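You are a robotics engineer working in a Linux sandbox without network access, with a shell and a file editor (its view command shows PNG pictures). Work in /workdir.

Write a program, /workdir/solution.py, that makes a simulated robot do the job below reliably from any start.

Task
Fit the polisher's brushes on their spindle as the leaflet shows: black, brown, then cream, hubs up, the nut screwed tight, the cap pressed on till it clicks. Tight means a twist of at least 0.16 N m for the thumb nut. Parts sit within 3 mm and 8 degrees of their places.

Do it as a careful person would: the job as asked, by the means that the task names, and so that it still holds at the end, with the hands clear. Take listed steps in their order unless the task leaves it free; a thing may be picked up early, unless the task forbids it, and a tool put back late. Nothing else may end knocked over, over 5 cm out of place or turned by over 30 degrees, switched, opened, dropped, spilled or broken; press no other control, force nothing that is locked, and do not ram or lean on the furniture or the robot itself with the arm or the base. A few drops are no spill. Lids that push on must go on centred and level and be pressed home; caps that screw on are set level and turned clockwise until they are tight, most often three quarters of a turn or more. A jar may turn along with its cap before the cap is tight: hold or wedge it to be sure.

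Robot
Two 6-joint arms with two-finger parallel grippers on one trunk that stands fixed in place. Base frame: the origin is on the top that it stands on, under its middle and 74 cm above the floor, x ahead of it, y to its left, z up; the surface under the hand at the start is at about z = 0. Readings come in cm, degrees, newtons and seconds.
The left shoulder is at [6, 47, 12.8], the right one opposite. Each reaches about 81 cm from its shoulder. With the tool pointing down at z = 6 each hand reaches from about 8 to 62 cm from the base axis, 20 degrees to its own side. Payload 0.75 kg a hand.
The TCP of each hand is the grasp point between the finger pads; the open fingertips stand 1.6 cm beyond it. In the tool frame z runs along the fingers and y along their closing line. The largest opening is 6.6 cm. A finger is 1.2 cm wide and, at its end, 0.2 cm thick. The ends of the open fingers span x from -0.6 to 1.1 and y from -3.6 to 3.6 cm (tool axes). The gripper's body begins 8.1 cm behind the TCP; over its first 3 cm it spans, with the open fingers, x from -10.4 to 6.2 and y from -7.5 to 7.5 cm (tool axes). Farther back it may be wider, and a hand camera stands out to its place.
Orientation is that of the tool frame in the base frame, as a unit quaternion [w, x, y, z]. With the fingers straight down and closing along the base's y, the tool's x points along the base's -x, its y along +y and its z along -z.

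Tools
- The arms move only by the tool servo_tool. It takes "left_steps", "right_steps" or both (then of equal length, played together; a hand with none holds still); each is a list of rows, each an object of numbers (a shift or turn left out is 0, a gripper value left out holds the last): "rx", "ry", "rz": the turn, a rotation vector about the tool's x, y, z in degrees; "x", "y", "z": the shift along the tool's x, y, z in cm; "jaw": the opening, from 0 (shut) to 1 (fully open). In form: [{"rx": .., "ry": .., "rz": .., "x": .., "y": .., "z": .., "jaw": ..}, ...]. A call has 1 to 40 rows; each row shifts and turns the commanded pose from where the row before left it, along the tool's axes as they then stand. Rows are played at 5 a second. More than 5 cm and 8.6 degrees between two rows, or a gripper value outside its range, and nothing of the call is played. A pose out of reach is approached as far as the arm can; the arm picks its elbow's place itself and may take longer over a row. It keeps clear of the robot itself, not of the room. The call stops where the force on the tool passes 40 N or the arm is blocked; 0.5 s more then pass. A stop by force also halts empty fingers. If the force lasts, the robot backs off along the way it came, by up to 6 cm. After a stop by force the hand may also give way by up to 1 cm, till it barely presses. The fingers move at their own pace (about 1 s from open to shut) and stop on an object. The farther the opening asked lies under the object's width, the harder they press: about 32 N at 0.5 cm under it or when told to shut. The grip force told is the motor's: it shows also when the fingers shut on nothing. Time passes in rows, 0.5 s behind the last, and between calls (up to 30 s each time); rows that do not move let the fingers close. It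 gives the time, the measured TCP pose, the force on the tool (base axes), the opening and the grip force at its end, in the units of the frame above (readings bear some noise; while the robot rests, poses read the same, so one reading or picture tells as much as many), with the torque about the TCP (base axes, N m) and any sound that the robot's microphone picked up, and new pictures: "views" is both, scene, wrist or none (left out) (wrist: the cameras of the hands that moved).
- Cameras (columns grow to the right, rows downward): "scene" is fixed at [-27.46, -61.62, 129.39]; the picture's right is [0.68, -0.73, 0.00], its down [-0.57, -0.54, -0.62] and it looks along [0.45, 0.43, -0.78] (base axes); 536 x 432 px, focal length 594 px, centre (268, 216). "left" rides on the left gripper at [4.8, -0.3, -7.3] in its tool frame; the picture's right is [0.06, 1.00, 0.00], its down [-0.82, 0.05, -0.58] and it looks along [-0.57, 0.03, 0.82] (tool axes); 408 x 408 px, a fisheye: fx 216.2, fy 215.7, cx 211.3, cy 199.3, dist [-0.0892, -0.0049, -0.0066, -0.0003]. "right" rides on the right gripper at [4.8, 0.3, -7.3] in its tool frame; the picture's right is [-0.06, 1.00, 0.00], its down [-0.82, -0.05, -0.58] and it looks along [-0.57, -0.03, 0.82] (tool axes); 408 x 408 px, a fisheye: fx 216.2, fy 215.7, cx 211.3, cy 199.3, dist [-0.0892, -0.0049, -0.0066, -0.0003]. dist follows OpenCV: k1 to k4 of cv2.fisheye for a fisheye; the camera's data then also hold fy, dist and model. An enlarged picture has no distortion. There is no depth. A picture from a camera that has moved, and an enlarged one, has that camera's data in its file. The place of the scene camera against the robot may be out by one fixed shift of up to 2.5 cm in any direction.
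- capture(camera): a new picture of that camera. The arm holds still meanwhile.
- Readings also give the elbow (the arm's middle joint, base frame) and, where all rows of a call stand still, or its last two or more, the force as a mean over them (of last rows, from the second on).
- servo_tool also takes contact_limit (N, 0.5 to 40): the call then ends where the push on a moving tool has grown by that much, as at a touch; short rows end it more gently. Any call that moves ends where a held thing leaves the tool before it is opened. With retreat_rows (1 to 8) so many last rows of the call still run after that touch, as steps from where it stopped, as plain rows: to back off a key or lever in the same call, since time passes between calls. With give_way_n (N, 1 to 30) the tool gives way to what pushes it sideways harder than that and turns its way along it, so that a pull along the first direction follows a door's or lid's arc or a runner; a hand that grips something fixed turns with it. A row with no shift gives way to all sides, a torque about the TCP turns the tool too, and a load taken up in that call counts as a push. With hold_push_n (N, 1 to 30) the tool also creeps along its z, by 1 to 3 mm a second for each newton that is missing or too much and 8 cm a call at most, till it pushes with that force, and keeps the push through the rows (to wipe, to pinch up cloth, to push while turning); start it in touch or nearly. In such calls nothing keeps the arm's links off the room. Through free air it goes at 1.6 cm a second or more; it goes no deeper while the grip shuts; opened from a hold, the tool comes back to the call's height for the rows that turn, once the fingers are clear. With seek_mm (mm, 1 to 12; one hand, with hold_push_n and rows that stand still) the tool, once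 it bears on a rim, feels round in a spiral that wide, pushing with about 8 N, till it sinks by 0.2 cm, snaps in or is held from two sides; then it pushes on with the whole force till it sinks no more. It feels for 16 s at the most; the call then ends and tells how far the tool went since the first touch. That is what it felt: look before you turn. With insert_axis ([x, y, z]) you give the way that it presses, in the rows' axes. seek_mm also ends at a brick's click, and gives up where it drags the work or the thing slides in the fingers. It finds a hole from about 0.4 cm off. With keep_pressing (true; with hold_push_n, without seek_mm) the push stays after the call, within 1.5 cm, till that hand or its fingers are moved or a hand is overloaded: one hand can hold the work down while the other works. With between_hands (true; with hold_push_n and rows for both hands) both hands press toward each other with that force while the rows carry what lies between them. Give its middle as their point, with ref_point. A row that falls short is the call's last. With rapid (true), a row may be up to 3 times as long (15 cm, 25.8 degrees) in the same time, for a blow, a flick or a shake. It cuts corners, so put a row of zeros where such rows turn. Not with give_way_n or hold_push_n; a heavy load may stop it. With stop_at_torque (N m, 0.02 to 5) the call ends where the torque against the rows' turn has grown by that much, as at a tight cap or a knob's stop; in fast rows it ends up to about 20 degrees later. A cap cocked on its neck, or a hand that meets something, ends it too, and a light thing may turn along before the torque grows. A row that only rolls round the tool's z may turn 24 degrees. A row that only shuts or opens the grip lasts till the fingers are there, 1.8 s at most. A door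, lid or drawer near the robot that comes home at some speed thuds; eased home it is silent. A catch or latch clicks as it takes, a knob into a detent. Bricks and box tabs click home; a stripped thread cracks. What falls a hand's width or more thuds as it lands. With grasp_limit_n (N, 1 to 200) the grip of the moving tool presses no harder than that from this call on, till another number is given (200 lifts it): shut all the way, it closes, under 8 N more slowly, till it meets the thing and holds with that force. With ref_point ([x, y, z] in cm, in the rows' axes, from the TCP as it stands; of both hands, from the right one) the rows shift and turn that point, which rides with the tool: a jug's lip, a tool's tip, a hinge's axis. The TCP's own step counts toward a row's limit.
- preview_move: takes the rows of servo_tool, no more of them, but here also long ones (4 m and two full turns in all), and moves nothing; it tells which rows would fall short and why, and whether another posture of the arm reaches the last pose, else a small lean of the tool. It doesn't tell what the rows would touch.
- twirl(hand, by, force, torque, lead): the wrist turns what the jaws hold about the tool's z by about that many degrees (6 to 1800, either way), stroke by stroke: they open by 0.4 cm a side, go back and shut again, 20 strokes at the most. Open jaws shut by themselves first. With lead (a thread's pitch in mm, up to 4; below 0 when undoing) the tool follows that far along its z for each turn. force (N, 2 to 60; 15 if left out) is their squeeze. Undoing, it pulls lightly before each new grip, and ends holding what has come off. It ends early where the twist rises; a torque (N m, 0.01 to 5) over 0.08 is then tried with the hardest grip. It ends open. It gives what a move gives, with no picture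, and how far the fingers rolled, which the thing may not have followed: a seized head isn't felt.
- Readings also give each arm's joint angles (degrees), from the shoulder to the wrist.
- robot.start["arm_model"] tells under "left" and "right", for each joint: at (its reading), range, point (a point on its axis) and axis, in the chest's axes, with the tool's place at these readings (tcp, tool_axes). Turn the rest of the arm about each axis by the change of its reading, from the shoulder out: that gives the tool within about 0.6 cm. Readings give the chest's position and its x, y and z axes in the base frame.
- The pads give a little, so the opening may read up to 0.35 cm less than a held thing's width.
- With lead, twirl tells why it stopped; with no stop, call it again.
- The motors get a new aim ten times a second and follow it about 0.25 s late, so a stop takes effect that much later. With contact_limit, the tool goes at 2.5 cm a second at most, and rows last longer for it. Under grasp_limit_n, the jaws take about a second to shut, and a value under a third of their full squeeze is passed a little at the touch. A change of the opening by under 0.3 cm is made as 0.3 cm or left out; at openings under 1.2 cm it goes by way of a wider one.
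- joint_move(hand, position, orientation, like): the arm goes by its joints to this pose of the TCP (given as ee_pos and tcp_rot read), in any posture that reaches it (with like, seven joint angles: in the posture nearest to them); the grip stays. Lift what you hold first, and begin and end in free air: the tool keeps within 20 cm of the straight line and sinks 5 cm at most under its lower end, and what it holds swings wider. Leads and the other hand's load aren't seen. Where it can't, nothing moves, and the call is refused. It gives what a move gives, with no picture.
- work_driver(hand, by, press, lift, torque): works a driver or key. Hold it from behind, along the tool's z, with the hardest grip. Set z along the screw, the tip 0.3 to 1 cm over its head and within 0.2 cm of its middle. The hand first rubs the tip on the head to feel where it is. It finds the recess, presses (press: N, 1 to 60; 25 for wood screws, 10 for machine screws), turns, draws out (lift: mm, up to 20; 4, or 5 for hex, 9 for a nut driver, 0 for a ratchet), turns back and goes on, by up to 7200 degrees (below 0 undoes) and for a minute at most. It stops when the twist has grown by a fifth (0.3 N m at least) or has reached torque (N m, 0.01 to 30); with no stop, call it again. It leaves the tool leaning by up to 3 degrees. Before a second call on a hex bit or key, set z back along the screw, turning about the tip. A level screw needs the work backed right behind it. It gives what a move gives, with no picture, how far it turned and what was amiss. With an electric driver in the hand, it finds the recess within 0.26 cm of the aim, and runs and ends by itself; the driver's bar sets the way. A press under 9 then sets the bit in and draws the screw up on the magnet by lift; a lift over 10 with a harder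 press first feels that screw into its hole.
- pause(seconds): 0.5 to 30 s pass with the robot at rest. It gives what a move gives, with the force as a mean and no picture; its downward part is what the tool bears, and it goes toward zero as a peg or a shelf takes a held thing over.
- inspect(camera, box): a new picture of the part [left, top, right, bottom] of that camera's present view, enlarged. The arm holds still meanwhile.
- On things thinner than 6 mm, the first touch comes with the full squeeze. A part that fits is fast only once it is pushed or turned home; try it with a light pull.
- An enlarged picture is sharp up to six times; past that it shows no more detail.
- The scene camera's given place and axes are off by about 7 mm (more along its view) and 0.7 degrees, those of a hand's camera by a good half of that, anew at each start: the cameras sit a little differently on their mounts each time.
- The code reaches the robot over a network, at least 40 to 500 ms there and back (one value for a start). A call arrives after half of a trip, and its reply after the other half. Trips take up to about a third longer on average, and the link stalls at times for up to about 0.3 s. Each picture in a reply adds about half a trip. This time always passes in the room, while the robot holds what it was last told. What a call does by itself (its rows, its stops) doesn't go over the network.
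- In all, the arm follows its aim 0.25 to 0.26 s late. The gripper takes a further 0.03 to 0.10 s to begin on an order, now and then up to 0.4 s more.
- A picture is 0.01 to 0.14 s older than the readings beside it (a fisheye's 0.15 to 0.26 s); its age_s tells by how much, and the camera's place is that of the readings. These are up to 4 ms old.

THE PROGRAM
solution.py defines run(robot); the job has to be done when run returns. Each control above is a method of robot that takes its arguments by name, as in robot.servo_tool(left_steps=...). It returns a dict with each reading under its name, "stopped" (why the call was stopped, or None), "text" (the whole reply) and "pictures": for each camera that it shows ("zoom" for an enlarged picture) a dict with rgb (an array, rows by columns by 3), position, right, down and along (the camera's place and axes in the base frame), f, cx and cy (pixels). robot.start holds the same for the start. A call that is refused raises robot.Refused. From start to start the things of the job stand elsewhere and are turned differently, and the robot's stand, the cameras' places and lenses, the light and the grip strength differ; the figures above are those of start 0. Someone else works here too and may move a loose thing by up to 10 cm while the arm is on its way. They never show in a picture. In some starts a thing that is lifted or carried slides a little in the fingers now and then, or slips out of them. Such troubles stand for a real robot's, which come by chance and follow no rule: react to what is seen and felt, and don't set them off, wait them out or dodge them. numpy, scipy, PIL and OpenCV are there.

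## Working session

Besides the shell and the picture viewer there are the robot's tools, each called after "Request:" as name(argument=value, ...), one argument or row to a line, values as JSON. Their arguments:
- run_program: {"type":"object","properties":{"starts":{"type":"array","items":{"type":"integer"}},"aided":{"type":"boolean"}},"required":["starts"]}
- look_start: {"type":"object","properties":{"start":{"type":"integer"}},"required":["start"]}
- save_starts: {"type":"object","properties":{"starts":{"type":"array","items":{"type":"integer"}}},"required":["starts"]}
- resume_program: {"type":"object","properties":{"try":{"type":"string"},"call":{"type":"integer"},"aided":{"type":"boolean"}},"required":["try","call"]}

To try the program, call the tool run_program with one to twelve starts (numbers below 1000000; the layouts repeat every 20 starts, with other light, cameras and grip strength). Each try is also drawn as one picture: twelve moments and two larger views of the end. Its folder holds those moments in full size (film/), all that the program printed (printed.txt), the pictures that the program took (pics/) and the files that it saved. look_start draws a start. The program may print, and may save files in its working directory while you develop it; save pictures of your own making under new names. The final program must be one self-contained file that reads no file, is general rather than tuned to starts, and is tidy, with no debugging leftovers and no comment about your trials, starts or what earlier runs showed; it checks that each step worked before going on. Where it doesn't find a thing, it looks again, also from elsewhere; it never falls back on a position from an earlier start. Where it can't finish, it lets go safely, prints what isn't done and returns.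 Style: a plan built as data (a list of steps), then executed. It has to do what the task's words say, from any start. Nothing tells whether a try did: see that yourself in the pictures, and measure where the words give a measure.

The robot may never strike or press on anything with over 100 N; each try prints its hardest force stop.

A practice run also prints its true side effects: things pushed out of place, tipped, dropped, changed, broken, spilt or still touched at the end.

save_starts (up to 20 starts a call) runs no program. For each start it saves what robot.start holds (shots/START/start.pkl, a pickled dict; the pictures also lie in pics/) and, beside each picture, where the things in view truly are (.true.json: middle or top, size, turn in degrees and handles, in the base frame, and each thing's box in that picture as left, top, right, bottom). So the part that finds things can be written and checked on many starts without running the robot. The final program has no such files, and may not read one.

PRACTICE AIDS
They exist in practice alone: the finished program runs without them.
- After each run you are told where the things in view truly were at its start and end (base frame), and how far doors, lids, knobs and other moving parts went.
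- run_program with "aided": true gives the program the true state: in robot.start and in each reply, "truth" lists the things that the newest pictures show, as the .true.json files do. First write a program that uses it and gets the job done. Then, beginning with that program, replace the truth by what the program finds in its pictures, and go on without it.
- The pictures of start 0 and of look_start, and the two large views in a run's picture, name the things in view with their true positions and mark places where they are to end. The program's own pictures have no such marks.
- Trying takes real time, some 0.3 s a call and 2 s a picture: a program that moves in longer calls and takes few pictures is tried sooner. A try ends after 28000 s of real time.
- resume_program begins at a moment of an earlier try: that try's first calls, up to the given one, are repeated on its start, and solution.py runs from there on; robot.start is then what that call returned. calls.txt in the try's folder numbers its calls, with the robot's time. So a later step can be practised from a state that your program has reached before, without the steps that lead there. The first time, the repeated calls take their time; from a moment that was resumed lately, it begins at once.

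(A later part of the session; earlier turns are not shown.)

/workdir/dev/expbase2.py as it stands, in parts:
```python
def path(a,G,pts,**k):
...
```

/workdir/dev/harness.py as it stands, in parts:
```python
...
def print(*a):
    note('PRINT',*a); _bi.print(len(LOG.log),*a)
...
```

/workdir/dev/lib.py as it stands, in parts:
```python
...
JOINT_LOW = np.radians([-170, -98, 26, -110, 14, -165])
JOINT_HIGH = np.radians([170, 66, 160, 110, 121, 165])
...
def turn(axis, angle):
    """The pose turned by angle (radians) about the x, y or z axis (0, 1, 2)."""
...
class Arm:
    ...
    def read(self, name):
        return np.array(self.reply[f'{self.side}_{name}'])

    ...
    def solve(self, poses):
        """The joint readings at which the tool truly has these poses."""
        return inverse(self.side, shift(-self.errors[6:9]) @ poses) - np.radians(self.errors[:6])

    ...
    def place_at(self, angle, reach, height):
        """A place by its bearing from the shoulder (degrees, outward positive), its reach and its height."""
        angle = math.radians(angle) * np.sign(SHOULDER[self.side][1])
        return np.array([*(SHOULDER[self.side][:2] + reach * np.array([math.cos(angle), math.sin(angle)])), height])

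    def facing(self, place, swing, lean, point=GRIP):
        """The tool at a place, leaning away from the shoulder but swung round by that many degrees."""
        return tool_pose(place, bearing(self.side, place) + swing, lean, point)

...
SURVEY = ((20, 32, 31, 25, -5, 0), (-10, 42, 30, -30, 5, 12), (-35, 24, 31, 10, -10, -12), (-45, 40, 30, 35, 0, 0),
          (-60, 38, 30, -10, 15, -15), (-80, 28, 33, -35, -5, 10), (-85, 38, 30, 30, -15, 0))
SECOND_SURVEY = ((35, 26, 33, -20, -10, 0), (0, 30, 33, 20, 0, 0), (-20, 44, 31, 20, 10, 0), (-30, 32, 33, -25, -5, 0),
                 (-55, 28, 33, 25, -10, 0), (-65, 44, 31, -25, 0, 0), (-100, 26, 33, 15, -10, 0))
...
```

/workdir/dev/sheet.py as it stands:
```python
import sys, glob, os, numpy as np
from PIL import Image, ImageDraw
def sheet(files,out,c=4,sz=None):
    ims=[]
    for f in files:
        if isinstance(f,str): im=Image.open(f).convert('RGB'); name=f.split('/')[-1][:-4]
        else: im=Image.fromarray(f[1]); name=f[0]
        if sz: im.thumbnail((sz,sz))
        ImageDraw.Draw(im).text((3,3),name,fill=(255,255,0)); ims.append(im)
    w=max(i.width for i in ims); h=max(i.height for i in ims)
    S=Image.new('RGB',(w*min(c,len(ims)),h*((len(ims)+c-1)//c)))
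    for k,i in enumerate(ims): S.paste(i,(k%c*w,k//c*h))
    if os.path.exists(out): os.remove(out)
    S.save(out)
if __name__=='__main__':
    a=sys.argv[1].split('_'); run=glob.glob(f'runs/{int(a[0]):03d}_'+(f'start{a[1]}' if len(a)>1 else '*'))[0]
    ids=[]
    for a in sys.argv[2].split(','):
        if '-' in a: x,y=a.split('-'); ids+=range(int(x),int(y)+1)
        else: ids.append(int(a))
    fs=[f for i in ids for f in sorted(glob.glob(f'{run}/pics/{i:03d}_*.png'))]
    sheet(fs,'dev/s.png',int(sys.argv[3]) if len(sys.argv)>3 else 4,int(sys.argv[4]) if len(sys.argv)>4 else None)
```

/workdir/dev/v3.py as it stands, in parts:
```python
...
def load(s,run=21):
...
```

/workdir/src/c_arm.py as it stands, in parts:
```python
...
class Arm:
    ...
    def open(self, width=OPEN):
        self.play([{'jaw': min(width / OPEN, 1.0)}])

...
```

```bash
cd /workdir && sed -n '1,3p;330,338p' runs/023_start11/calls.txt | cut -c1-200; wc -l runs/023_start11/calls.txt; ls runs/023_start11; cat dev/expbase2.py; python3 - <<'E'
import pickle
st,log,N=pickle.load(open('runs/023_start11/log.pkl','rb')); print(len(log),[ (i+1,l[0],l[2].get('clock')) for i,l in enumerate(log)][328:338]); print(st.keys())
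E
```

```text
1 0.9 s joint_move
2 1.9 s joint_move
3 5.8 s servo_tool
330 589.5 s servo_tool
331 591.1 s servo_tool
332 592.8 s servo_tool
333 593.9 s joint_move
334 595.7 s servo_tool
335 597.3 s servo_tool
336 597.6 s inspect
337 600.5 s servo_tool
338 602.2 s servo_tool
424 runs/023_start11/calls.txt
calls.txt
film
film.png
log.pkl
notes.txt
pics
printed.txt
solution.py
def path(a,G,pts,**k):
    b=a.b; rows=[]; p0,R0=b.cmd[a.h]
    for p,R,jaw in pts:
        pc,Rc=fk(a.h,ik(a.h,p-R@G,R)-OFF); pc=pc+a.trim
        d=R0.T@(pc-p0); w=np.degrees(Rot.from_matrix(R0.T@Rc).as_rotvec()); row=dict(zip(('x','y','z','rx','ry','rz'),map(float,[*d,*w])))
        if jaw is not None: row['jaw']=jaw/6.6
        rows.append(row); p0,R0=pc,Rc
    b.cmd[a.h]=(p0,R0); r=b.call('servo_tool',**{a.h+'_steps':rows},**k)
    pt,Rt=a.true(); e=p-(pt+Rt@G); er=np.degrees(Rot.from_matrix(R@Rt.T).as_rotvec())
    print('  e',e,er,'F',r[a.h+'_wrist_force'],'T',r[a.h+'_torque'],'w',r[a.h+'_gripper_width'],r['stopped'],r.get('heard',''),r['clock']); return e,er,r
def resync(b,up=5):
    b.call('servo_tool',left_steps=[{'z':-up/3}]*3)
    p,R=b.pose('left'); r=b.call('joint_move',hand='left',position=[float(x) for x in p],orientation=Rq(R)); b.cmd['left']=(p,R)
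424 [(329, 'inspect', None), (330, 'servo_tool', 589.5), (331, 'servo_tool', 591.1), (332, 'servo_tool', 592.8), (333, 'joint_move', 593.9), (334, 'servo_tool', 595.7), (335, 'servo_tool', 597.3), (336, 'inspect', None), (337, 'servo_tool', 600.5), (338, 'servo_tool', 602.2)]
dict_keys(['stopped', 'text', 'clock', 'left_ee_pos', 'left_tcp_rot', 'left_wrist_force', 'left_torque', 'left_gripper_width', 'left_gripper_force', 'left_joint angles', 'left_elbow', 'right_ee_pos', 'right_tcp_rot', 'right_wrist_force', 'right_torque', 'right_gripper_width', 'right_gripper_force', 'right_joint angles', 'right_elbow', 'chest position', 'chest axes', 'truth', 'pictures', 'arm_model'])
```

```bash
cd /workdir && ls runs/023_start5/pics | tail -32 | head -12; python3 - <<'E'
import sys,glob; sys.path.insert(0,'dev')
from sheet import sheet
import pickle
ims=[]
st,log,N=pickle.load(open('runs/023_start5/log.pkl','rb'))
for i in range(214,222):
    for c,p in (log[i][2].get('pictures') or {}).items(): ims.append((f'5 {i} {c}',p['rgb']))
st,log,N=pickle.load(open('runs/023_start1/log.pkl','rb'))
for i in list(range(62,70))+list(range(548,556)):
    for c,p in (log[i][2].get('pictures') or {}).items(): ims.append((f'1 {i} {c}',p['rgb']))
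sheet(ims,'dev/s.png',4,408)
E
```

```text
418_left.json
418_left.png
420_left.json
420_left.png
422_left.json
422_left.png
425_left.json
425_left.png
427_left.json
427_left.png
429_left.json
429_left.png
```

View /workdir/dev/s.png

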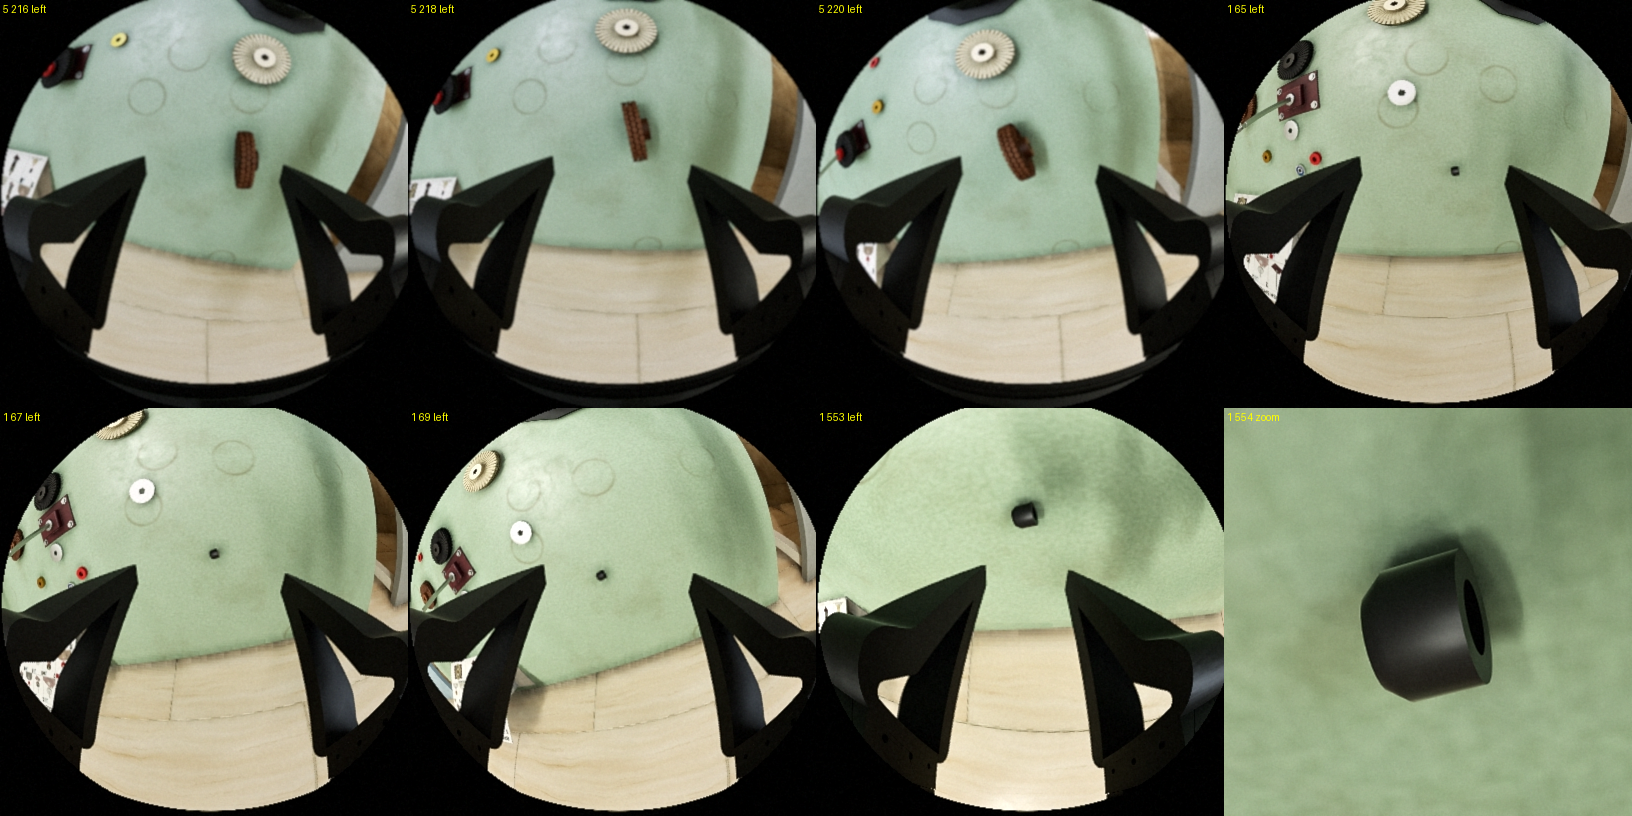

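```bash
cd /workdir && python3 - <<'E'
exec(open('dev/lib.py').read())
np.set_printoptions(precision=0,suppress=True,linewidth=200)
class A(Arm):
    def __init__(s,side): s.side=side; s.errors=np.zeros(15)
a=A('left')
for st in SURVEY+SECOND_SURVEY+tuple((0,r-3*abs(k),31,-25*k,0,0) for r in (22,30,36,44) for k in (0,1)):
    angle,reach,height,swing,lean,tilt=st
    P=a.facing(a.place_at(angle,reach,height),swing,lean)@turn(0,math.radians(tilt)); j=a.solve(P)
    print(st,np.degrees(j),np.all((JOINT_LOW<j)&(j<JOINT_HIGH)))
import pickle
st,log,N=pickle.load(open('runs/023_start5/log.pkl','rb')); print(log[250][2]['text'][:900]); print([(j['range']) for j in st['arm_model']['left']['joints']] if 'joints' in st['arm_model']['left'] else st['arm_model']['left'])
E
cat dev/v3.py | head -50
```

```text
(20, 32, 31, 25, -5, 0) [ 21.  -2.  74.  -2. 112. -24.] True
(-10, 42, 30, -30, 5, 12) [ -4.  18.  51. -14. 114.  31.] True
(-35, 24, 31, 10, -10, -12) [-42. -12.  87.  10. 118. -12.] True
(-45, 40, 30, 35, 0, 0) [-45.  11.  59.   0. 109. -35.] True
(-60, 38, 30, -10, 15, -15) [-67.  -6.  83.  14.  87.   2.] True
(-80, 28, 33, -35, -5, 10) [-77.  -5.  74.  -6. 120.  35.] True
(-85, 38, 30, 30, -15, 0) [-81.  18.  51.  -8. 124. -30.] False
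(35, 26, 33, -20, -10, 0) [ 33.  -9.  79.   3. 120.  19.] True
(0, 30, 33, 20, 0, 0) [  0.  -7.  77.   0. 111. -20.] True
(-20, 44, 31, 20, 10, 0) [-22.  14.  55.   4. 102. -21.] True
(-30, 32, 33, -25, -5, 0) [-31.  -0.  69.   2. 116.  25.] True
(-55, 28, 33, 25, -10, 0) [-52.  -5.  75.  -4. 120. -24.] True
(-65, 44, 31, -25, 0, 0) [-65.  24.  38.  -0. 118.  25.] True
(-100, 26, 33, 15, -10, 0) [-98.  -9.  78.  -3. 120. -14.] True
(0, 22, 31, 0, 0, 0) [  0. -23.  95.   0. 108.   0.] True
(0, 19, 31, -25, 0, 0) [ -0. -29.  99.  -0. 109.  25.] True
(0, 30, 31, 0, 0, 0) [  0.  -9.  82.   0. 107.   0.] True
(0, 27, 31, -25, 0, 0) [ -0. -14.  88.  -0. 107.  25.] True
(0, 36, 31, 0, 0, 0) [  0.   3.  68.   0. 109.   0.] True
(0, 33, 31, -25, 0, 0) [ -0.  -3.  76.  -0. 107.  25.] True
(0, 44, 31, 0, 0, 0) [  0.  24.  38.   0. 118.   0.] True
(0, 41, 31, -25, 0, 0) [ -0.  15.  52.  -0. 113.  25.] True
clock: 424.7
left_ee_pos: [31.35, 56.6, 34.1]
left_tcp_rot: [0.084, -0.156, 0.984, 0.026]
left_wrist_force: [1.1, -0.1, 0.0]
left_torque: [0.02, 0.03, 0.0]
left_gripper_width: 6.59
left_gripper_force: 0.1
left_joint angles: [-20.0, -19.4, 0.0, 88.6, -1.0, 100.9, -2.3]
left_elbow: [1.9, 45.5, 43.1]
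right_ee_pos: [9.59, -10.12, 31.15]
right_tcp_rot: [-0.135, -0.495, 0.856, -0.065]
right_wrist_force: [0.0, -3.9, -2.7]
right_torque: [-0.1, -0.03, -0.02]
right_gripper_width: 6.59
right_gripper_force: 0.0
right_joint angles: [80.5, 16.4, 0.0, 53.5, 8.9, 125.6, 24.7]
right_elbow: [8.31, -33.0, 39.91]
right hand out of reach, approached as far as the arm can: row 10 (row 10: joint 5 at its end (1 is at the shoulder); short by 0.6 cm and 3.0 degrees)
right joints allow a turn about the tool's z of: [150.0, -200.0]
chest position: [0.01, 0.0, 12.81]
chest axes: [[1.0, 0.0, 0.0], [0.0, 1.0, 0.0], [
{'at': [59.62, 15.39, 0.0, 39.86, 0.06, 125.53, 59.49], 'range': [[-175.0, 175.0], [-104.0, 70.0], [0.0, 0.0], [2.0, 178.0], [-175.0, 175.0], [-105.0, 126.0], [-175.0, 175.0]], 'point': [[6.0, 47.0, -4.8], [6.0, 47.0, 0.0], [6.0, 47.0, 0.0], [12.93, 35.18, 27.35], [21.24, 21.0, 38.75], [25.39, 13.92, 44.45], [25.32, 14.03, 33.98]], 'axis': [[0.0, 0.0, -1.0], [0.8627, 0.5057, 0.0], [0.0, 0.0, 0.0], [0.8627, 0.5057, 0.0], [-0.4155, 0.7088, -0.5701], [0.863, 0.5052, -0.0008], [0.0075, -0.0112, 0.9999]], 'slides': [False, False, False, False, False, False, False], 'tcp': [25.25, 14.14, 24.48], 'tool_axes': [[-1.0, 0.002, 0.0067], [0.0021, 0.9999, 0.0112], [-0.0067, 0.0112, -0.9999]]}
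import sys,pickle,glob,time; sys.path.insert(0,'dev')
exec(open('src/a_geometry.py').read()); exec(open('src/b_vision.py').read())
from truth import *
from sheet import sheet
np.set_printoptions(precision=2,suppress=True,linewidth=200)
def toolread(r,side):
    w,x,y,z=r[side+'_tcp_rot']; return pose_from(np.array(r[side+'_ee_pos']),Rotation.from_quat([x,y,z,w]))
def load(s,run=21):
    st,log,notes=pickle.load(open(f'runs/{run:03d}_start{s}/log.pkl','rb')); out={}
    for side in ('left','right'):
        mount=np.linalg.inv(toolread(st,side))@View(st['pictures'][side]).pose
        vs=[View(r['pictures'][side]) for n,k,r in log if n=='capture' and k['camera']==side]
        light=np.exp(np.sort([v.image.mean(-1) for v in vs],0)[-2])
        lab,n=ndimage.label(light>.6*np.median(light[50:130,130:290])); c=cv2.erode((lab==lab[100,204]).astype(np.float32),np.ones((5,5)),borderValue=0)
        for v in vs: v.joints=inverse(side,v.pose@np.linalg.inv(mount)); v.side=side; v.clear=c; v.light=light
        out[side]=(mount,vs)
    return out
def camera(side,joints,mount,x):
    return forward(side,joints+np.radians(x[:6]))@pose_from(x[6:9],Rotation.from_rotvec(x[9:12],degrees=True)*Rotation.identity()).dot(shift(-0*mount[:3,3]))@mount if 0 else forward(side,joints+np.radians(x[:6]))@shift(x[6:9]+mount[:3,3])@pose_from(np.zeros(3),Rotation.from_rotvec(x[9:12],degrees=True))@shift(-mount[:3,3])@mount
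SIG=np.r_[[2.5]*6,[.35]*3,[.6]*3]
def truth_parts(s):
    out=[]
    for t in things(s):
        k={'brush flange':'flange','spacer ring':'spacer','ball bearing':'bearing','thumb nut':'thumb nut','end cap':'cap','wheel brush':'brush'}.get(t['name'])
        if k: out.append((k,np.array(t['centre'][:2]),t['yaw']))
    return out
def tmatch(s,kind,p):
    T=[t for t in truth_parts(s) if t[0] in kind.name]
    if not T: return np.array(SP[s])
    return min(T,key=lambda t:distance(t[1],p))[1]
def sight(L):
    obs=[]
    for side,(m,vs) in L.items():
        for v in vs:
            for b in find_blobs(*from_above(v,v.clear)):
                P=fit_standing(v,b.kind,b.place); obs.append((v,b.kind,v.ray(P[:3,3]+b.kind.height*UP*(b.kind is not PLATE))))
    return obs
def hit(v,k,ray):
    d=v.pose[:3,:3]@ray; o=v.pose[:3,3]; return o+d*(k.height*(k is not PLATE)-o[2])/d[2]
def adjust(L,obs,X,tol):
    P=np.array([hit(*o) for o in obs]); marks=[]; idx=np.full(len(obs),-1)
    for k in KINDS:
        m=np.array([o[1] is k for o in obs])
        if tol>5 and STACK.count(k)>1: continue
        for n in range(max(1,STACK.count(k))):
            c=np.flatnonzero(m&(idx<0))
            if len(c)<2: break
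            near=np.linalg.norm(P[c,None]-P[c],axis=-1)<tol; g=c[near[near.sum(1).argmax()]]
            if len(g)<2: break
            idx[g]=len(marks); marks.append((k,np.median(P[g],0)))
```

```bash
cd /workdir && ls -la && wc -l src/*.py dev/*.py && cat dev/build.sh && cat src/a_geometry.py
```

```text
total 104
drwxr-xr-x  9 agent agent  4096 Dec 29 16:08 .
drwxr-xr-x 22 root  root   4096 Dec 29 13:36 ..
drwxr-xr-x  3 agent agent  4096 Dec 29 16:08 bak
drwxr-xr-x  2 agent agent  4096 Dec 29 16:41 dev
drwxr-xr-x  2 agent agent  4096 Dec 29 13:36 pics
drwxr-xr-x 49 agent agent  4096 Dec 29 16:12 runs
drwxr-xr-x 22 agent agent  4096 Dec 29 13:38 shots
-rw-r--r--  1 agent agent 66618 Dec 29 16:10 solution.py
drwxr-xr-x  2 agent agent  4096 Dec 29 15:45 src
drwxr-xr-x  3 agent agent  4096 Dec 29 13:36 start0
   124 src/a_geometry.py
   261 src/b_vision.py
   189 src/c_arm.py
   198 src/d_bench.py
   484 src/e_job.py
    27 dev/a1.py
    17 dev/a10.py
    20 dev/a11.py
    11 dev/a12.py
    14 dev/a2.py
    13 dev/a3.py
    19 dev/a4.py
    30 dev/a5.py
     9 dev/a6.py
    13 dev/a7.py
    15 dev/a8.py
    29 dev/a9.py
    70 dev/calib0.py
    46 dev/calib1.py
    27 dev/calib2.py
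    22 dev/cam.py
    69 dev/exp1.py
    17 dev/exp10.py
    41 dev/exp11.py
    79 dev/exp2.py
    87 dev/exp3.py
    18 dev/exp4.py
    13 dev/exp5.py
    16 dev/exp6.py
    30 dev/exp7.py
    23 dev/exp8.py
    13 dev/exp9.py
    72 dev/expbase.py
    13 dev/expbase2.py
    66 dev/harness.py
    21 dev/kin.py
  1256 dev/lib.py
    34 dev/lib0.py
    10 dev/m1.py
    50 dev/m2.py
    17 dev/m3.py
    25 dev/m4.py
    20 dev/m5.py
    15 dev/mont.py
    33 dev/ov.py
    22 dev/sheet.py
     2 dev/st.py
     2 dev/st2.py
    21 dev/t1.py
     7 dev/truth.py
    32 dev/v0.py
    40 dev/v1.py
    40 dev/v2.py
    72 dev/v3.py
    14 dev/v4.py
    24 dev/v5.py
    19 dev/v6.py
  3971 total
#!/bin/sh
cd /workdir; cat src/a_geometry.py src/b_vision.py src/c_arm.py src/d_bench.py src/e_job.py > dev/lib.py
if [ "$1" = final ]; then cp dev/lib.py solution.py; else cat dev/lib.py $1 dev/harness.py > solution.py; fi
python3 -c "import solution" && rm -rf __pycache__
import itertools
import math
from collections import namedtuple

import cv2
import numpy as np
from numpy.linalg import inv
from scipy import ndimage
from scipy.optimize import least_squares
from scipy.spatial.transform import Rotation

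# ---------------------------------------------------------------- geometry
# Lengths are in cm, poses are 4 x 4 matrices, and most functions take stacks of them.

SHOULDER = {'left': np.array([6.0, 47.0, 12.8]), 'right': np.array([6.0, -47.0, 12.8])}
UPPER_ARM = np.array([5.955, 0.0, 30.0])
FOREARM = 30.0
HAND = 19.97
JOINT_AXES = (2, 1, 1, 2, 1, 2)
JOINT_LOW = np.radians([-170, -98, 26, -110, 14, -165])
JOINT_HIGH = np.radians([170, 66, 160, 110, 121, 165])
STIFFNESS = np.array([73.0, 245.0, 280.0, 30.0, 100.0, 9.0])    # N m per radian
UP = np.array([0.0, 0.0, 1.0])


def turn(axis, angle):
    """The pose turned by angle (radians) about the x, y or z axis (0, 1, 2)."""
    pose = np.zeros(np.shape(angle) + (4, 4))
    i, j = (axis + 1) % 3, (axis + 2) % 3
    pose[..., axis, axis] = pose[..., 3, 3] = 1
    pose[..., i, i] = pose[..., j, j] = np.cos(angle)
    pose[..., j, i] = np.sin(angle)
    pose[..., i, j] = -np.sin(angle)
    return pose


def shift(vector):
    pose = np.tile(np.eye(4), np.shape(vector)[:-1] + (1, 1))
    pose[..., :3, 3] = vector
    return pose


def pose_from(position, rotation):
    pose = shift(position)
    pose[..., :3, :3] = rotation.as_matrix()
    return pose


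def apply(pose, points):
    """Points given in the pose's axes, in the outer axes."""
    return np.asarray(points) @ pose[:3, :3].T + pose[:3, 3]


def angle_between(a, b):
    """The turn from pose a to pose b, as a rotation vector in degrees in a's axes."""
    return Rotation.from_matrix(a[:3, :3].T @ b[:3, :3]).as_rotvec(degrees=True)


def tool_pose(position, heading, lean, point=(0.0, 0.0, 0.0)):
    """Fingers down but leaning toward heading (degrees), with that point of the tool at position."""
    return (shift(position) @ turn(2, np.radians(heading)) @ turn(1, np.radians(180 - np.asarray(lean)))
            @ shift(-np.asarray(point)))


def line(start, end, step=3.0, degrees=6.0):
    """Poses along the straight way from start (left out) to end."""
    way, swing = end[:3, 3] - start[:3, 3], angle_between(start, end)
    count = max(1, math.ceil(max(np.linalg.norm(way) / step, np.linalg.norm(swing) / degrees)))
    share = np.arange(1, count + 1)[:, None] / count
    return shift(share * way) @ start @ pose_from(0 * share * way, Rotation.from_rotvec(share * swing, degrees=True))


def bearing(side, position):
    way = np.asarray(position)[:2] - SHOULDER[side][:2]
    return math.degrees(math.atan2(way[1], way[0]))


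def heading_of(pose, axis=0):
    return math.degrees(math.atan2(pose[1, axis], pose[0, axis]))


def wrap(angle, period):
    return (angle + period / 2) % period - period / 2


def distance(a, b):
    """The level distance between two places."""
    return math.hypot(a[0] - b[0], a[1] - b[1])


def chain(side, joints):
    """The poses of the six joints and, last, of the tool."""
    links = (SHOULDER[side], 0 * UP, UPPER_ARM, FOREARM * UP, 0 * UP, 0 * UP)
    poses = [np.eye(4)]
    for k, (link, axis) in enumerate(zip(links, JOINT_AXES)):
        poses.append(poses[-1] @ shift(link) @ turn(axis, joints[..., k]))
    return poses[1:] + [poses[-1] @ shift(HAND * UP)]


def forward(side, joints):
    return chain(side, joints)[-1]


def inverse(side, pose):
    """The joint angles for a tool pose; out of reach, those of the stretched arm."""
    wrist = pose[..., :3, 3] - HAND * pose[..., :3, 2] - SHOULDER[side]
    upper, kink = np.linalg.norm(UPPER_ARM), math.atan2(UPPER_ARM[0], UPPER_ARM[2])
    bend = np.arccos(np.clip(((wrist ** 2).sum(-1) - upper ** 2 - FOREARM ** 2) / (2 * upper * FOREARM), -1, 1))
    waist = np.arctan2(wrist[..., 1], wrist[..., 0])
    shoulder = (np.arctan2(np.hypot(wrist[..., 0], wrist[..., 1]), wrist[..., 2]) - kink
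                - np.arctan2(FOREARM * np.sin(bend), upper + FOREARM * np.cos(bend)))
    rest = turn(1, -shoulder - bend - kink) @ turn(2, -waist) @ pose
    return np.stack([waist, shoulder, bend + kink, np.arctan2(rest[..., 1, 2], rest[..., 0, 2]),
                     np.arccos(np.clip(rest[..., 2, 2], -1, 1)), np.arctan2(rest[..., 2, 1], -rest[..., 2, 0])], -1)


def jacobian(side, joints, point):
    """How a point of the tool moves with each joint, in cm per radian (3 x 6)."""
    poses = chain(side, joints)
    place = apply(poses[-1], point)
    return np.array([np.cross(pose[:3, axis], place - pose[:3, 3]) for pose, axis in zip(poses, JOINT_AXES)]).T
```

```bash
cd /workdir && cat src/b_vision.py
```

```text
# ---------------------------------------------------------------- the parts
# radius, height: of the whole part. grip: the diameter that the fingers take; level: how high they take it.
# size, light, red, yellow: the range of its blob's radius and of its colour against the table's (log ratios).

Kind = namedtuple('Kind', 'name radius height grip level hexagon size light red yellow')
FLANGE = Kind('flange', 2.5, 0.9, 5.0, 0.95, True, (1.8, 2.8), (-0.35, 0.7), (0.03, 0.25), (-0.3, 0.02))
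BLACK = Kind('black brush', 5.2, 3.6, 3.8, 3.4, True, (4.5, 5.9), (-3.0, -1.0), (0.0, 0.33), (-0.25, 0.15))
BROWN = Kind('brown brush', 5.2, 3.6, 3.8, 3.4, True, (4.5, 5.9), (-1.6, -0.4), (0.35, 0.95), (0.1, 0.6))
CREAM = Kind('cream brush', 5.2, 3.6, 3.8, 3.4, True, (4.5, 5.9), (-0.4, 0.5), (0.08, 0.38), (-0.1, 0.3))
SPACER = Kind('spacer', 1.5, 1.2, 3.0, 1.1, True, (1.3, 2.1), (-1.2, 0.1), (0.45, 2.0), (-0.25, 0.2))
BEARING = Kind('bearing', 1.5, 0.9, 3.0, 0.95, False, (0.85, 1.6), (-1.5, 0.1), (-0.3, 0.2), (-0.9, -0.1))
NUT = Kind('thumb nut', 1.7, 1.4, 3.4, 1.15, False, (1.3, 2.1), (-1.2, 0.4), (0.06, 0.6), (0.15, 1.6))
CAP = Kind('cap', 0.95, 1.6, 1.9, 1.3, False, (0.6, 1.3), (-3.0, -0.95), (-0.4, 0.25), (-0.3, 0.4))
PLATE = Kind('spindle', 7.9, 0.35, 0.0, 0.0, False, (3.9, 5.1), (-1.5, -0.3), (0.22, 1.0), (-0.3, 0.02))
TIP = Kind('tip', 0.5, 21.8, 0.0, 0.0, False, None, None, None, None)
STACK = (FLANGE, BLACK, SPACER, BROWN, SPACER, CREAM, FLANGE, BEARING, NUT, CAP)
KINDS = (FLANGE, BLACK, BROWN, CREAM, SPACER, BEARING, NUT, CAP, PLATE)
BRUSHES = (BLACK, BROWN, CREAM)
PLATE_SPANS = (4.5, 6.5)
SEAT = 3.0              # the height at which the stack begins
HEXAGON_TOP = 17.9      # where the shaft's six-sided length ends

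# ---------------------------------------------------------------- pictures

CELL = 0.25
GRID = np.stack(np.broadcast_arrays(np.arange(-12, 84, CELL)[:, None], np.arange(-80, 80, CELL), 0.0), -1)


def circle(radius, height=0.0, count=36):
    angles = np.arange(count) * 2 * np.pi / count
    return np.stack([radius * np.cos(angles), radius * np.sin(angles), np.full(count, height)], 1)


def at_cells(field, points):
    """The values of a field over GRID under these points."""
    cells = np.rint((np.asarray(points)[..., :2] - GRID[0, 0, :2]) / CELL).astype(int)
    cells = np.clip(cells, 0, np.array(GRID.shape[:2]) - 1)
    return field[cells[..., 0], cells[..., 1]]


class View:
    """A picture, as its light, redness and yellowness, with its lens and its camera's pose."""

    def __init__(self, picture):
        red, green, blue = np.moveaxis(np.log(picture['rgb'] + 8.0).astype(np.float32), -1, 0)
        self.image = np.stack([(red + green + blue) / 3, red - green, green - blue], -1)
        axes = np.array([picture['right'], picture['down'], picture['along']]).T
        self.pose = pose_from(picture['position'], Rotation.from_matrix(axes))
        self.focal = np.array([picture['f'], picture.get('fy', picture['f'])])
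        self.middle = np.array([picture['cx'], picture['cy']])
        self.lens = [*picture['dist'][::-1], 1.0] if picture.get('model') == 'fisheye' else None

    def project(self, points):
        local = (np.asarray(points) - self.pose[:3, 3]) @ self.pose[:3, :3]
        if self.lens is None:
            return local[..., :2] / np.maximum(local[..., 2:], 1e-3) * self.focal + self.middle
        off = np.linalg.norm(local[..., :2], axis=-1, keepdims=True) + 1e-9
        angle = np.minimum(np.arctan2(off, local[..., 2:]), 1.35)
        return local[..., :2] / off * angle * np.polyval(self.lens, angle ** 2) * self.focal + self.middle

    def sample(self, points, image=None):
        """The picture's colours (or another image's values) at a table of points."""
        pixels = self.project(points).astype(np.float32)
        return cv2.remap(self.image if image is None else image, pixels, None, cv2.INTER_LINEAR)

    def ray(self, point):
        """The direction to a point, in the camera's axes."""
        local = (point - self.pose[:3, 3]) @ self.pose[:3, :3]
        return local / np.linalg.norm(local)


def smooth(field, width):
    small = cv2.resize(field.astype(np.float32), None, fx=0.25, fy=0.25, interpolation=cv2.INTER_AREA)
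    return cv2.resize(cv2.GaussianBlur(small, (0, 0), width / CELL / 4), field.shape[1::-1])


def from_above(view, clear):
    """Over GRID: the colour against the table's, which cells the view shows, and which are bare table."""
    points = GRID + UP
    colour = view.sample(points)
    way = view.pose[:3, 3] - points
    shown = (view.sample(points, clear) > 0.99) & (np.hypot(way[..., 0], way[..., 1]) < 1.5 * way[..., 2])
    likely = shown & (colour[..., 1] < -0.02) & (colour[..., 2] > 0) & (colour[..., 0] > 4)
    if likely.sum() < 400:
        return colour, shown & False, likely & False
    colour -= np.median(colour[likely], 0)
    table = shown & (abs(colour) < (0.6, 0.09, 0.15)).all(-1)
    for _ in range(2):
        local = colour - smooth(colour * table[..., None], 4) / (smooth(table, 4)[..., None] + 0.02)
        table = shown & (abs(local + (0.225, 0, 0)) < (0.375, 0.05, 0.12)).all(-1)
    return local, shown, table


def find_blobs(colour, shown, table):
    """The round patches on the table that have the size and colour of a part, as (kind, place)."""
    labels, _ = ndimage.label(table | ~shown)
    solid = (labels == 0) | (np.bincount(labels.ravel()) < 3 / CELL ** 2)[labels]
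    depth = cv2.GaussianBlur(cv2.distanceTransform(solid.astype(np.uint8), cv2.DIST_L2, cv2.DIST_MASK_PRECISE), (0, 0), 1)
    blobs = []
    for cell in np.argwhere((depth > 2) & (depth == ndimage.maximum_filter(depth, 7))):
        place, size = GRID[tuple(cell)], depth[tuple(cell)] * CELL
        if not at_cells(shown, place + circle(size + 0.7)).all():
            continue
        around = at_cells(table, place + circle(1.25 * size + 0.9)).mean()
        shade = np.median([at_cells(colour, place + circle(share * size)) for share in (0.5, 0.65, 0.8)], (0, 1))
        for kind in KINDS:
            low, high = np.transpose([kind.size, kind.light, kind.red, kind.yellow])
            if (np.all((low < [size, *shade]) & ([size, *shade] < high)) and around > (0.2 if kind is PLATE else 0.55)
                    and all(other is not kind or distance(spot, place) > size for other, spot in blobs)):
                blobs.append((kind, place))
                break
    return blobs


# ---------------------------------------------------------------- fitting outlines to pictures
# An outline is a stack of short pieces of edge, each given by its two ends, with the part's foot at the origin.

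def pieces(points):
    return np.stack([points[:-1], points[1:]], 1)


def rim(radius, height, facing=None):
    """A circular edge; with facing, only its half toward that side."""
    points = circle(radius, height, 288)
    edge = np.stack([points[::8], points[1::8]], 1)
    return edge if facing is None else edge[edge[:, 0, :2] @ facing[:2] > 0.15 * radius * np.linalg.norm(facing[:2])]


def polygon(spans, height):
    """A polygon's edge. spans: the distances of its sides from the middle."""
    normals = circle(1.0, count=len(spans))
    along = np.cross(UP, normals) * (np.roll(spans, 1) * math.tan(math.pi / len(spans)))[:, None]
    middles = normals * np.array(spans)[:, None] + height * UP
    return np.concatenate([pieces(np.linspace(middle - way, middle + way, 7)) for middle, way in zip(middles, 0.95 * along)])


def flanks(radius, bottom, top, facing):
    """The two sides of an upright cylinder."""
    across = radius * np.cross(UP, facing) / np.linalg.norm(facing[:2])
    return np.concatenate([pieces(side * across + np.linspace(bottom, top, 9)[:, None] * UP) for side in (1, -1)])


def outline(kind, facing, bore=None, hub_only=False):
    """The edges of a part that show from the side facing."""
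    top = kind.height
    if bore is None:
        bore = rim(0.66 if kind.hexagon else 0.525, top)
    if kind is PLATE:
        edges = [polygon(PLATE_SPANS * 2, top), rim(1.25, SEAT)]
    elif kind is TIP:
        edges = [rim(0.4, top), rim(0.5, top - 0.2, facing), flanks(0.5, 19.3, 21.4, facing), rim(0.5, 19.0, facing)]
    elif kind is CAP:
        edges = [rim(0.705, top), rim(0.95, 0.0, facing), flanks(0.95, 0.0, 0.9, facing)]
    elif kind in BRUSHES:
        edges = [rim(1.85, top), bore, rim(1.9, 2.25, facing)] + [rim(5.1, 2.2, -facing), rim(5.1, 0.2, facing)] * (not hub_only)
    else:
        edges = [rim(kind.radius - 0.045, top), bore, rim(kind.radius, 0.045, facing)]
        edges += [rim(1.22, top), rim(0.775, top)] * (kind is BEARING)
    return np.concatenate(edges)


def contrasts(view, edges, poses, blur):
    """For each pose and piece of edge: how much the picture changes across it and along it, within blur (cm)."""
    reach = max(blur * view.focal[0] / np.linalg.norm(poses[0, :3, 3] + edges.mean((0, 1)) @ poses[0, :3, :3].T - view.pose[:3, 3]), 1.0)
    image = cv2.GaussianBlur(view.image, (0, 0), 0.45 * reach)
    ends = view.project(edges.reshape(-1, 3) @ poses[:, :3, :3].transpose(0, 2, 1) + poses[:, None, :3, 3]).astype(np.float32)
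    middles, along = (ends[:, 1::2] + ends[:, ::2]) / 2, ends[:, 1::2] - ends[:, ::2]
    along *= reach / (np.hypot(along[..., :1], along[..., 1:]) + 1e-6)
    changes = [cv2.remap(image, middles + way, None, cv2.INTER_LINEAR, borderMode=cv2.BORDER_REPLICATE)
               - cv2.remap(image, middles - way, None, cv2.INTER_LINEAR, borderMode=cv2.BORDER_REPLICATE)
               for way in (along[..., ::-1] * np.float32([1, -1]), along)]
    return [np.sqrt(np.einsum('pec,pec->pe', change, change)) for change in changes]


def best_poses(view, edges, pose, moves, counts, blur):
    """Of the poses up to so many moves away, those that suit the picture better than their neighbours, the best first."""
    steps = np.array(list(itertools.product(*(range(-count, count + 1) for count in counts)))) @ moves
    poses = pose @ pose_from(steps[:, :3], Rotation.from_rotvec(steps[:, 3:], degrees=True))
    scores = []
    for first in range(0, len(poses), 2000):
        across, along = contrasts(view, edges, poses[first:first + 2000], blur)
        scores.extend((np.sqrt(across) - 0.5 * np.sqrt(along)).mean(1))
    scores = np.reshape(scores, 2 * np.array(counts) + 1)
    peaks = (scores == ndimage.maximum_filter(scores, 3)).ravel()
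    return poses[peaks][np.argsort(-scores.ravel()[peaks])]


def fit(view, edges, pose, moves, blur, counts=None, tries=1):
    """Moves the pose till the edges lie on those in the picture. Gives that pose, and how well they do (0 to 1).

    moves: shifts and turns (degrees) in the pose's axes, each worth about blur (cm) in the picture.
    counts: how many of each to try at first, either way. tries: how many of the best to follow up.
    """
    pixel = np.linalg.norm(apply(pose, edges.mean((0, 1))) - view.pose[:3, 3]) / view.focal[0]
    moves, near, results = np.array(moves), [2 if len(moves) < 4 else 1] * len(moves), []
    for pose in best_poses(view, edges, pose, moves, counts or near, blur)[:tries]:
        share = 0.7
        while share * blur > 0.1 * pixel:
            pose = best_poses(view, edges, pose, share * moves, near, share * blur)[0]
            share *= 0.7
        across, along = contrasts(view, edges, pose[None], 2 * pixel)
        results.append((pose, np.mean((across - along) / (across + along + 0.03))))
    return max(results, key=lambda result: result[1])


def fit_standing(view, kind, place):
    """The pose of a part that stands on the table near place."""
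    eye = view.pose[:3, 3]
    place = (eye + (place + UP - eye) * (eye[2] - min(kind.height, 2.4) / 2) / (eye[2] - 1)) * (1, 1, 0)
    blur = 0.15 + 0.06 * kind.radius
    moves = blur * np.eye(6)[:2]
    if kind is PLATE:
        return fit(view, outline(kind, None), shift(place), [*moves, 5 * np.eye(6)[5]], blur, (2, 2, 18), 3)[0]
    return fit(view, outline(kind, eye - place), shift(place), moves, blur)[0]


def moves_toward(eye, kind, size):
    """Steps across and along the line of sight from a part's top to the eye, each worth size in the picture."""
    along = eye - kind.height * UP
    across = np.cross(UP, along) / np.linalg.norm(along[:2])
    steps = [across, np.cross(along, across) / np.linalg.norm(along), 1.4 * along / kind.grip]
    return size * np.hstack([steps, np.zeros((3, 3))])


def fit_close(view, kind, place):
    """The pose of a part on the table from a close view, its height included, and how well it fits."""
    eye = view.pose[:3, 3] - place
    edges = outline(kind, eye, hub_only=True)
    pose = fit(view, edges, shift(place), 0.08 * np.eye(6)[:2], 0.08, (12, 12), 3)[0]
    return fit(view, edges, pose, moves_toward(eye, kind, 0.02), 0.04)


def fit_tip(view, place, reach):
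    """Where the spindle's tip shows, at most reach from above place, and how well it fits."""
    count = round(reach / 0.06)
    pose, quality = fit(view, outline(TIP, view.pose[:3, 3] - place), shift(place), 0.06 * np.eye(6)[:2], 0.06, (count, count), 12)
    return apply(pose, TIP.height * UP), quality


def fit_held(view, kind, pose, closing):
    """The pose of a part in the fingers, from a guess, and how well it fits. It may have swung about their closing line."""
    def moves(size):
        swing = closing @ pose[:3, :3] * size / (kind.grip / 2)
        return [*moves_toward(eye, kind, size), np.r_[np.cross(kind.height * UP, swing), np.degrees(swing)]]

    eye, bore, turns = apply(inv(pose), view.pose[:3, 3]), None, []
    pose = fit(view, outline(kind, eye, hub_only=True), pose, moves(0.08), 0.08, (2, 12, 1, round(3.5 * kind.grip)), 6)[0]
    if kind.hexagon:
        bore, turns = polygon([0.625] * 6, kind.height), [1.5 * np.eye(6)[5]]
        pose = fit(view, bore, pose, [4 * np.eye(6)[5]], 0.04, (8,))[0]
    eye = apply(inv(pose), view.pose[:3, 3])
    return fit(view, outline(kind, eye, bore, hub_only=True), pose, moves(0.02) + turns, 0.03)


def fit_height(view, kind, place, lowest, highest):
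    """The height at which a part's foot shows on the upright axis through place, and how well it fits."""
    middle = place + (lowest + highest) / 2 * UP
    eye = view.pose[:3, 3] - middle
    moves = [moves_toward(eye, kind, 0.06)[0], 0.08 * np.eye(6)[2]]
    pose, quality = fit(view, outline(kind, eye, hub_only=True), shift(middle), moves, 0.06, (3, math.ceil((highest - lowest) / 0.16)), 4)
    return pose[2, 3], quality
```

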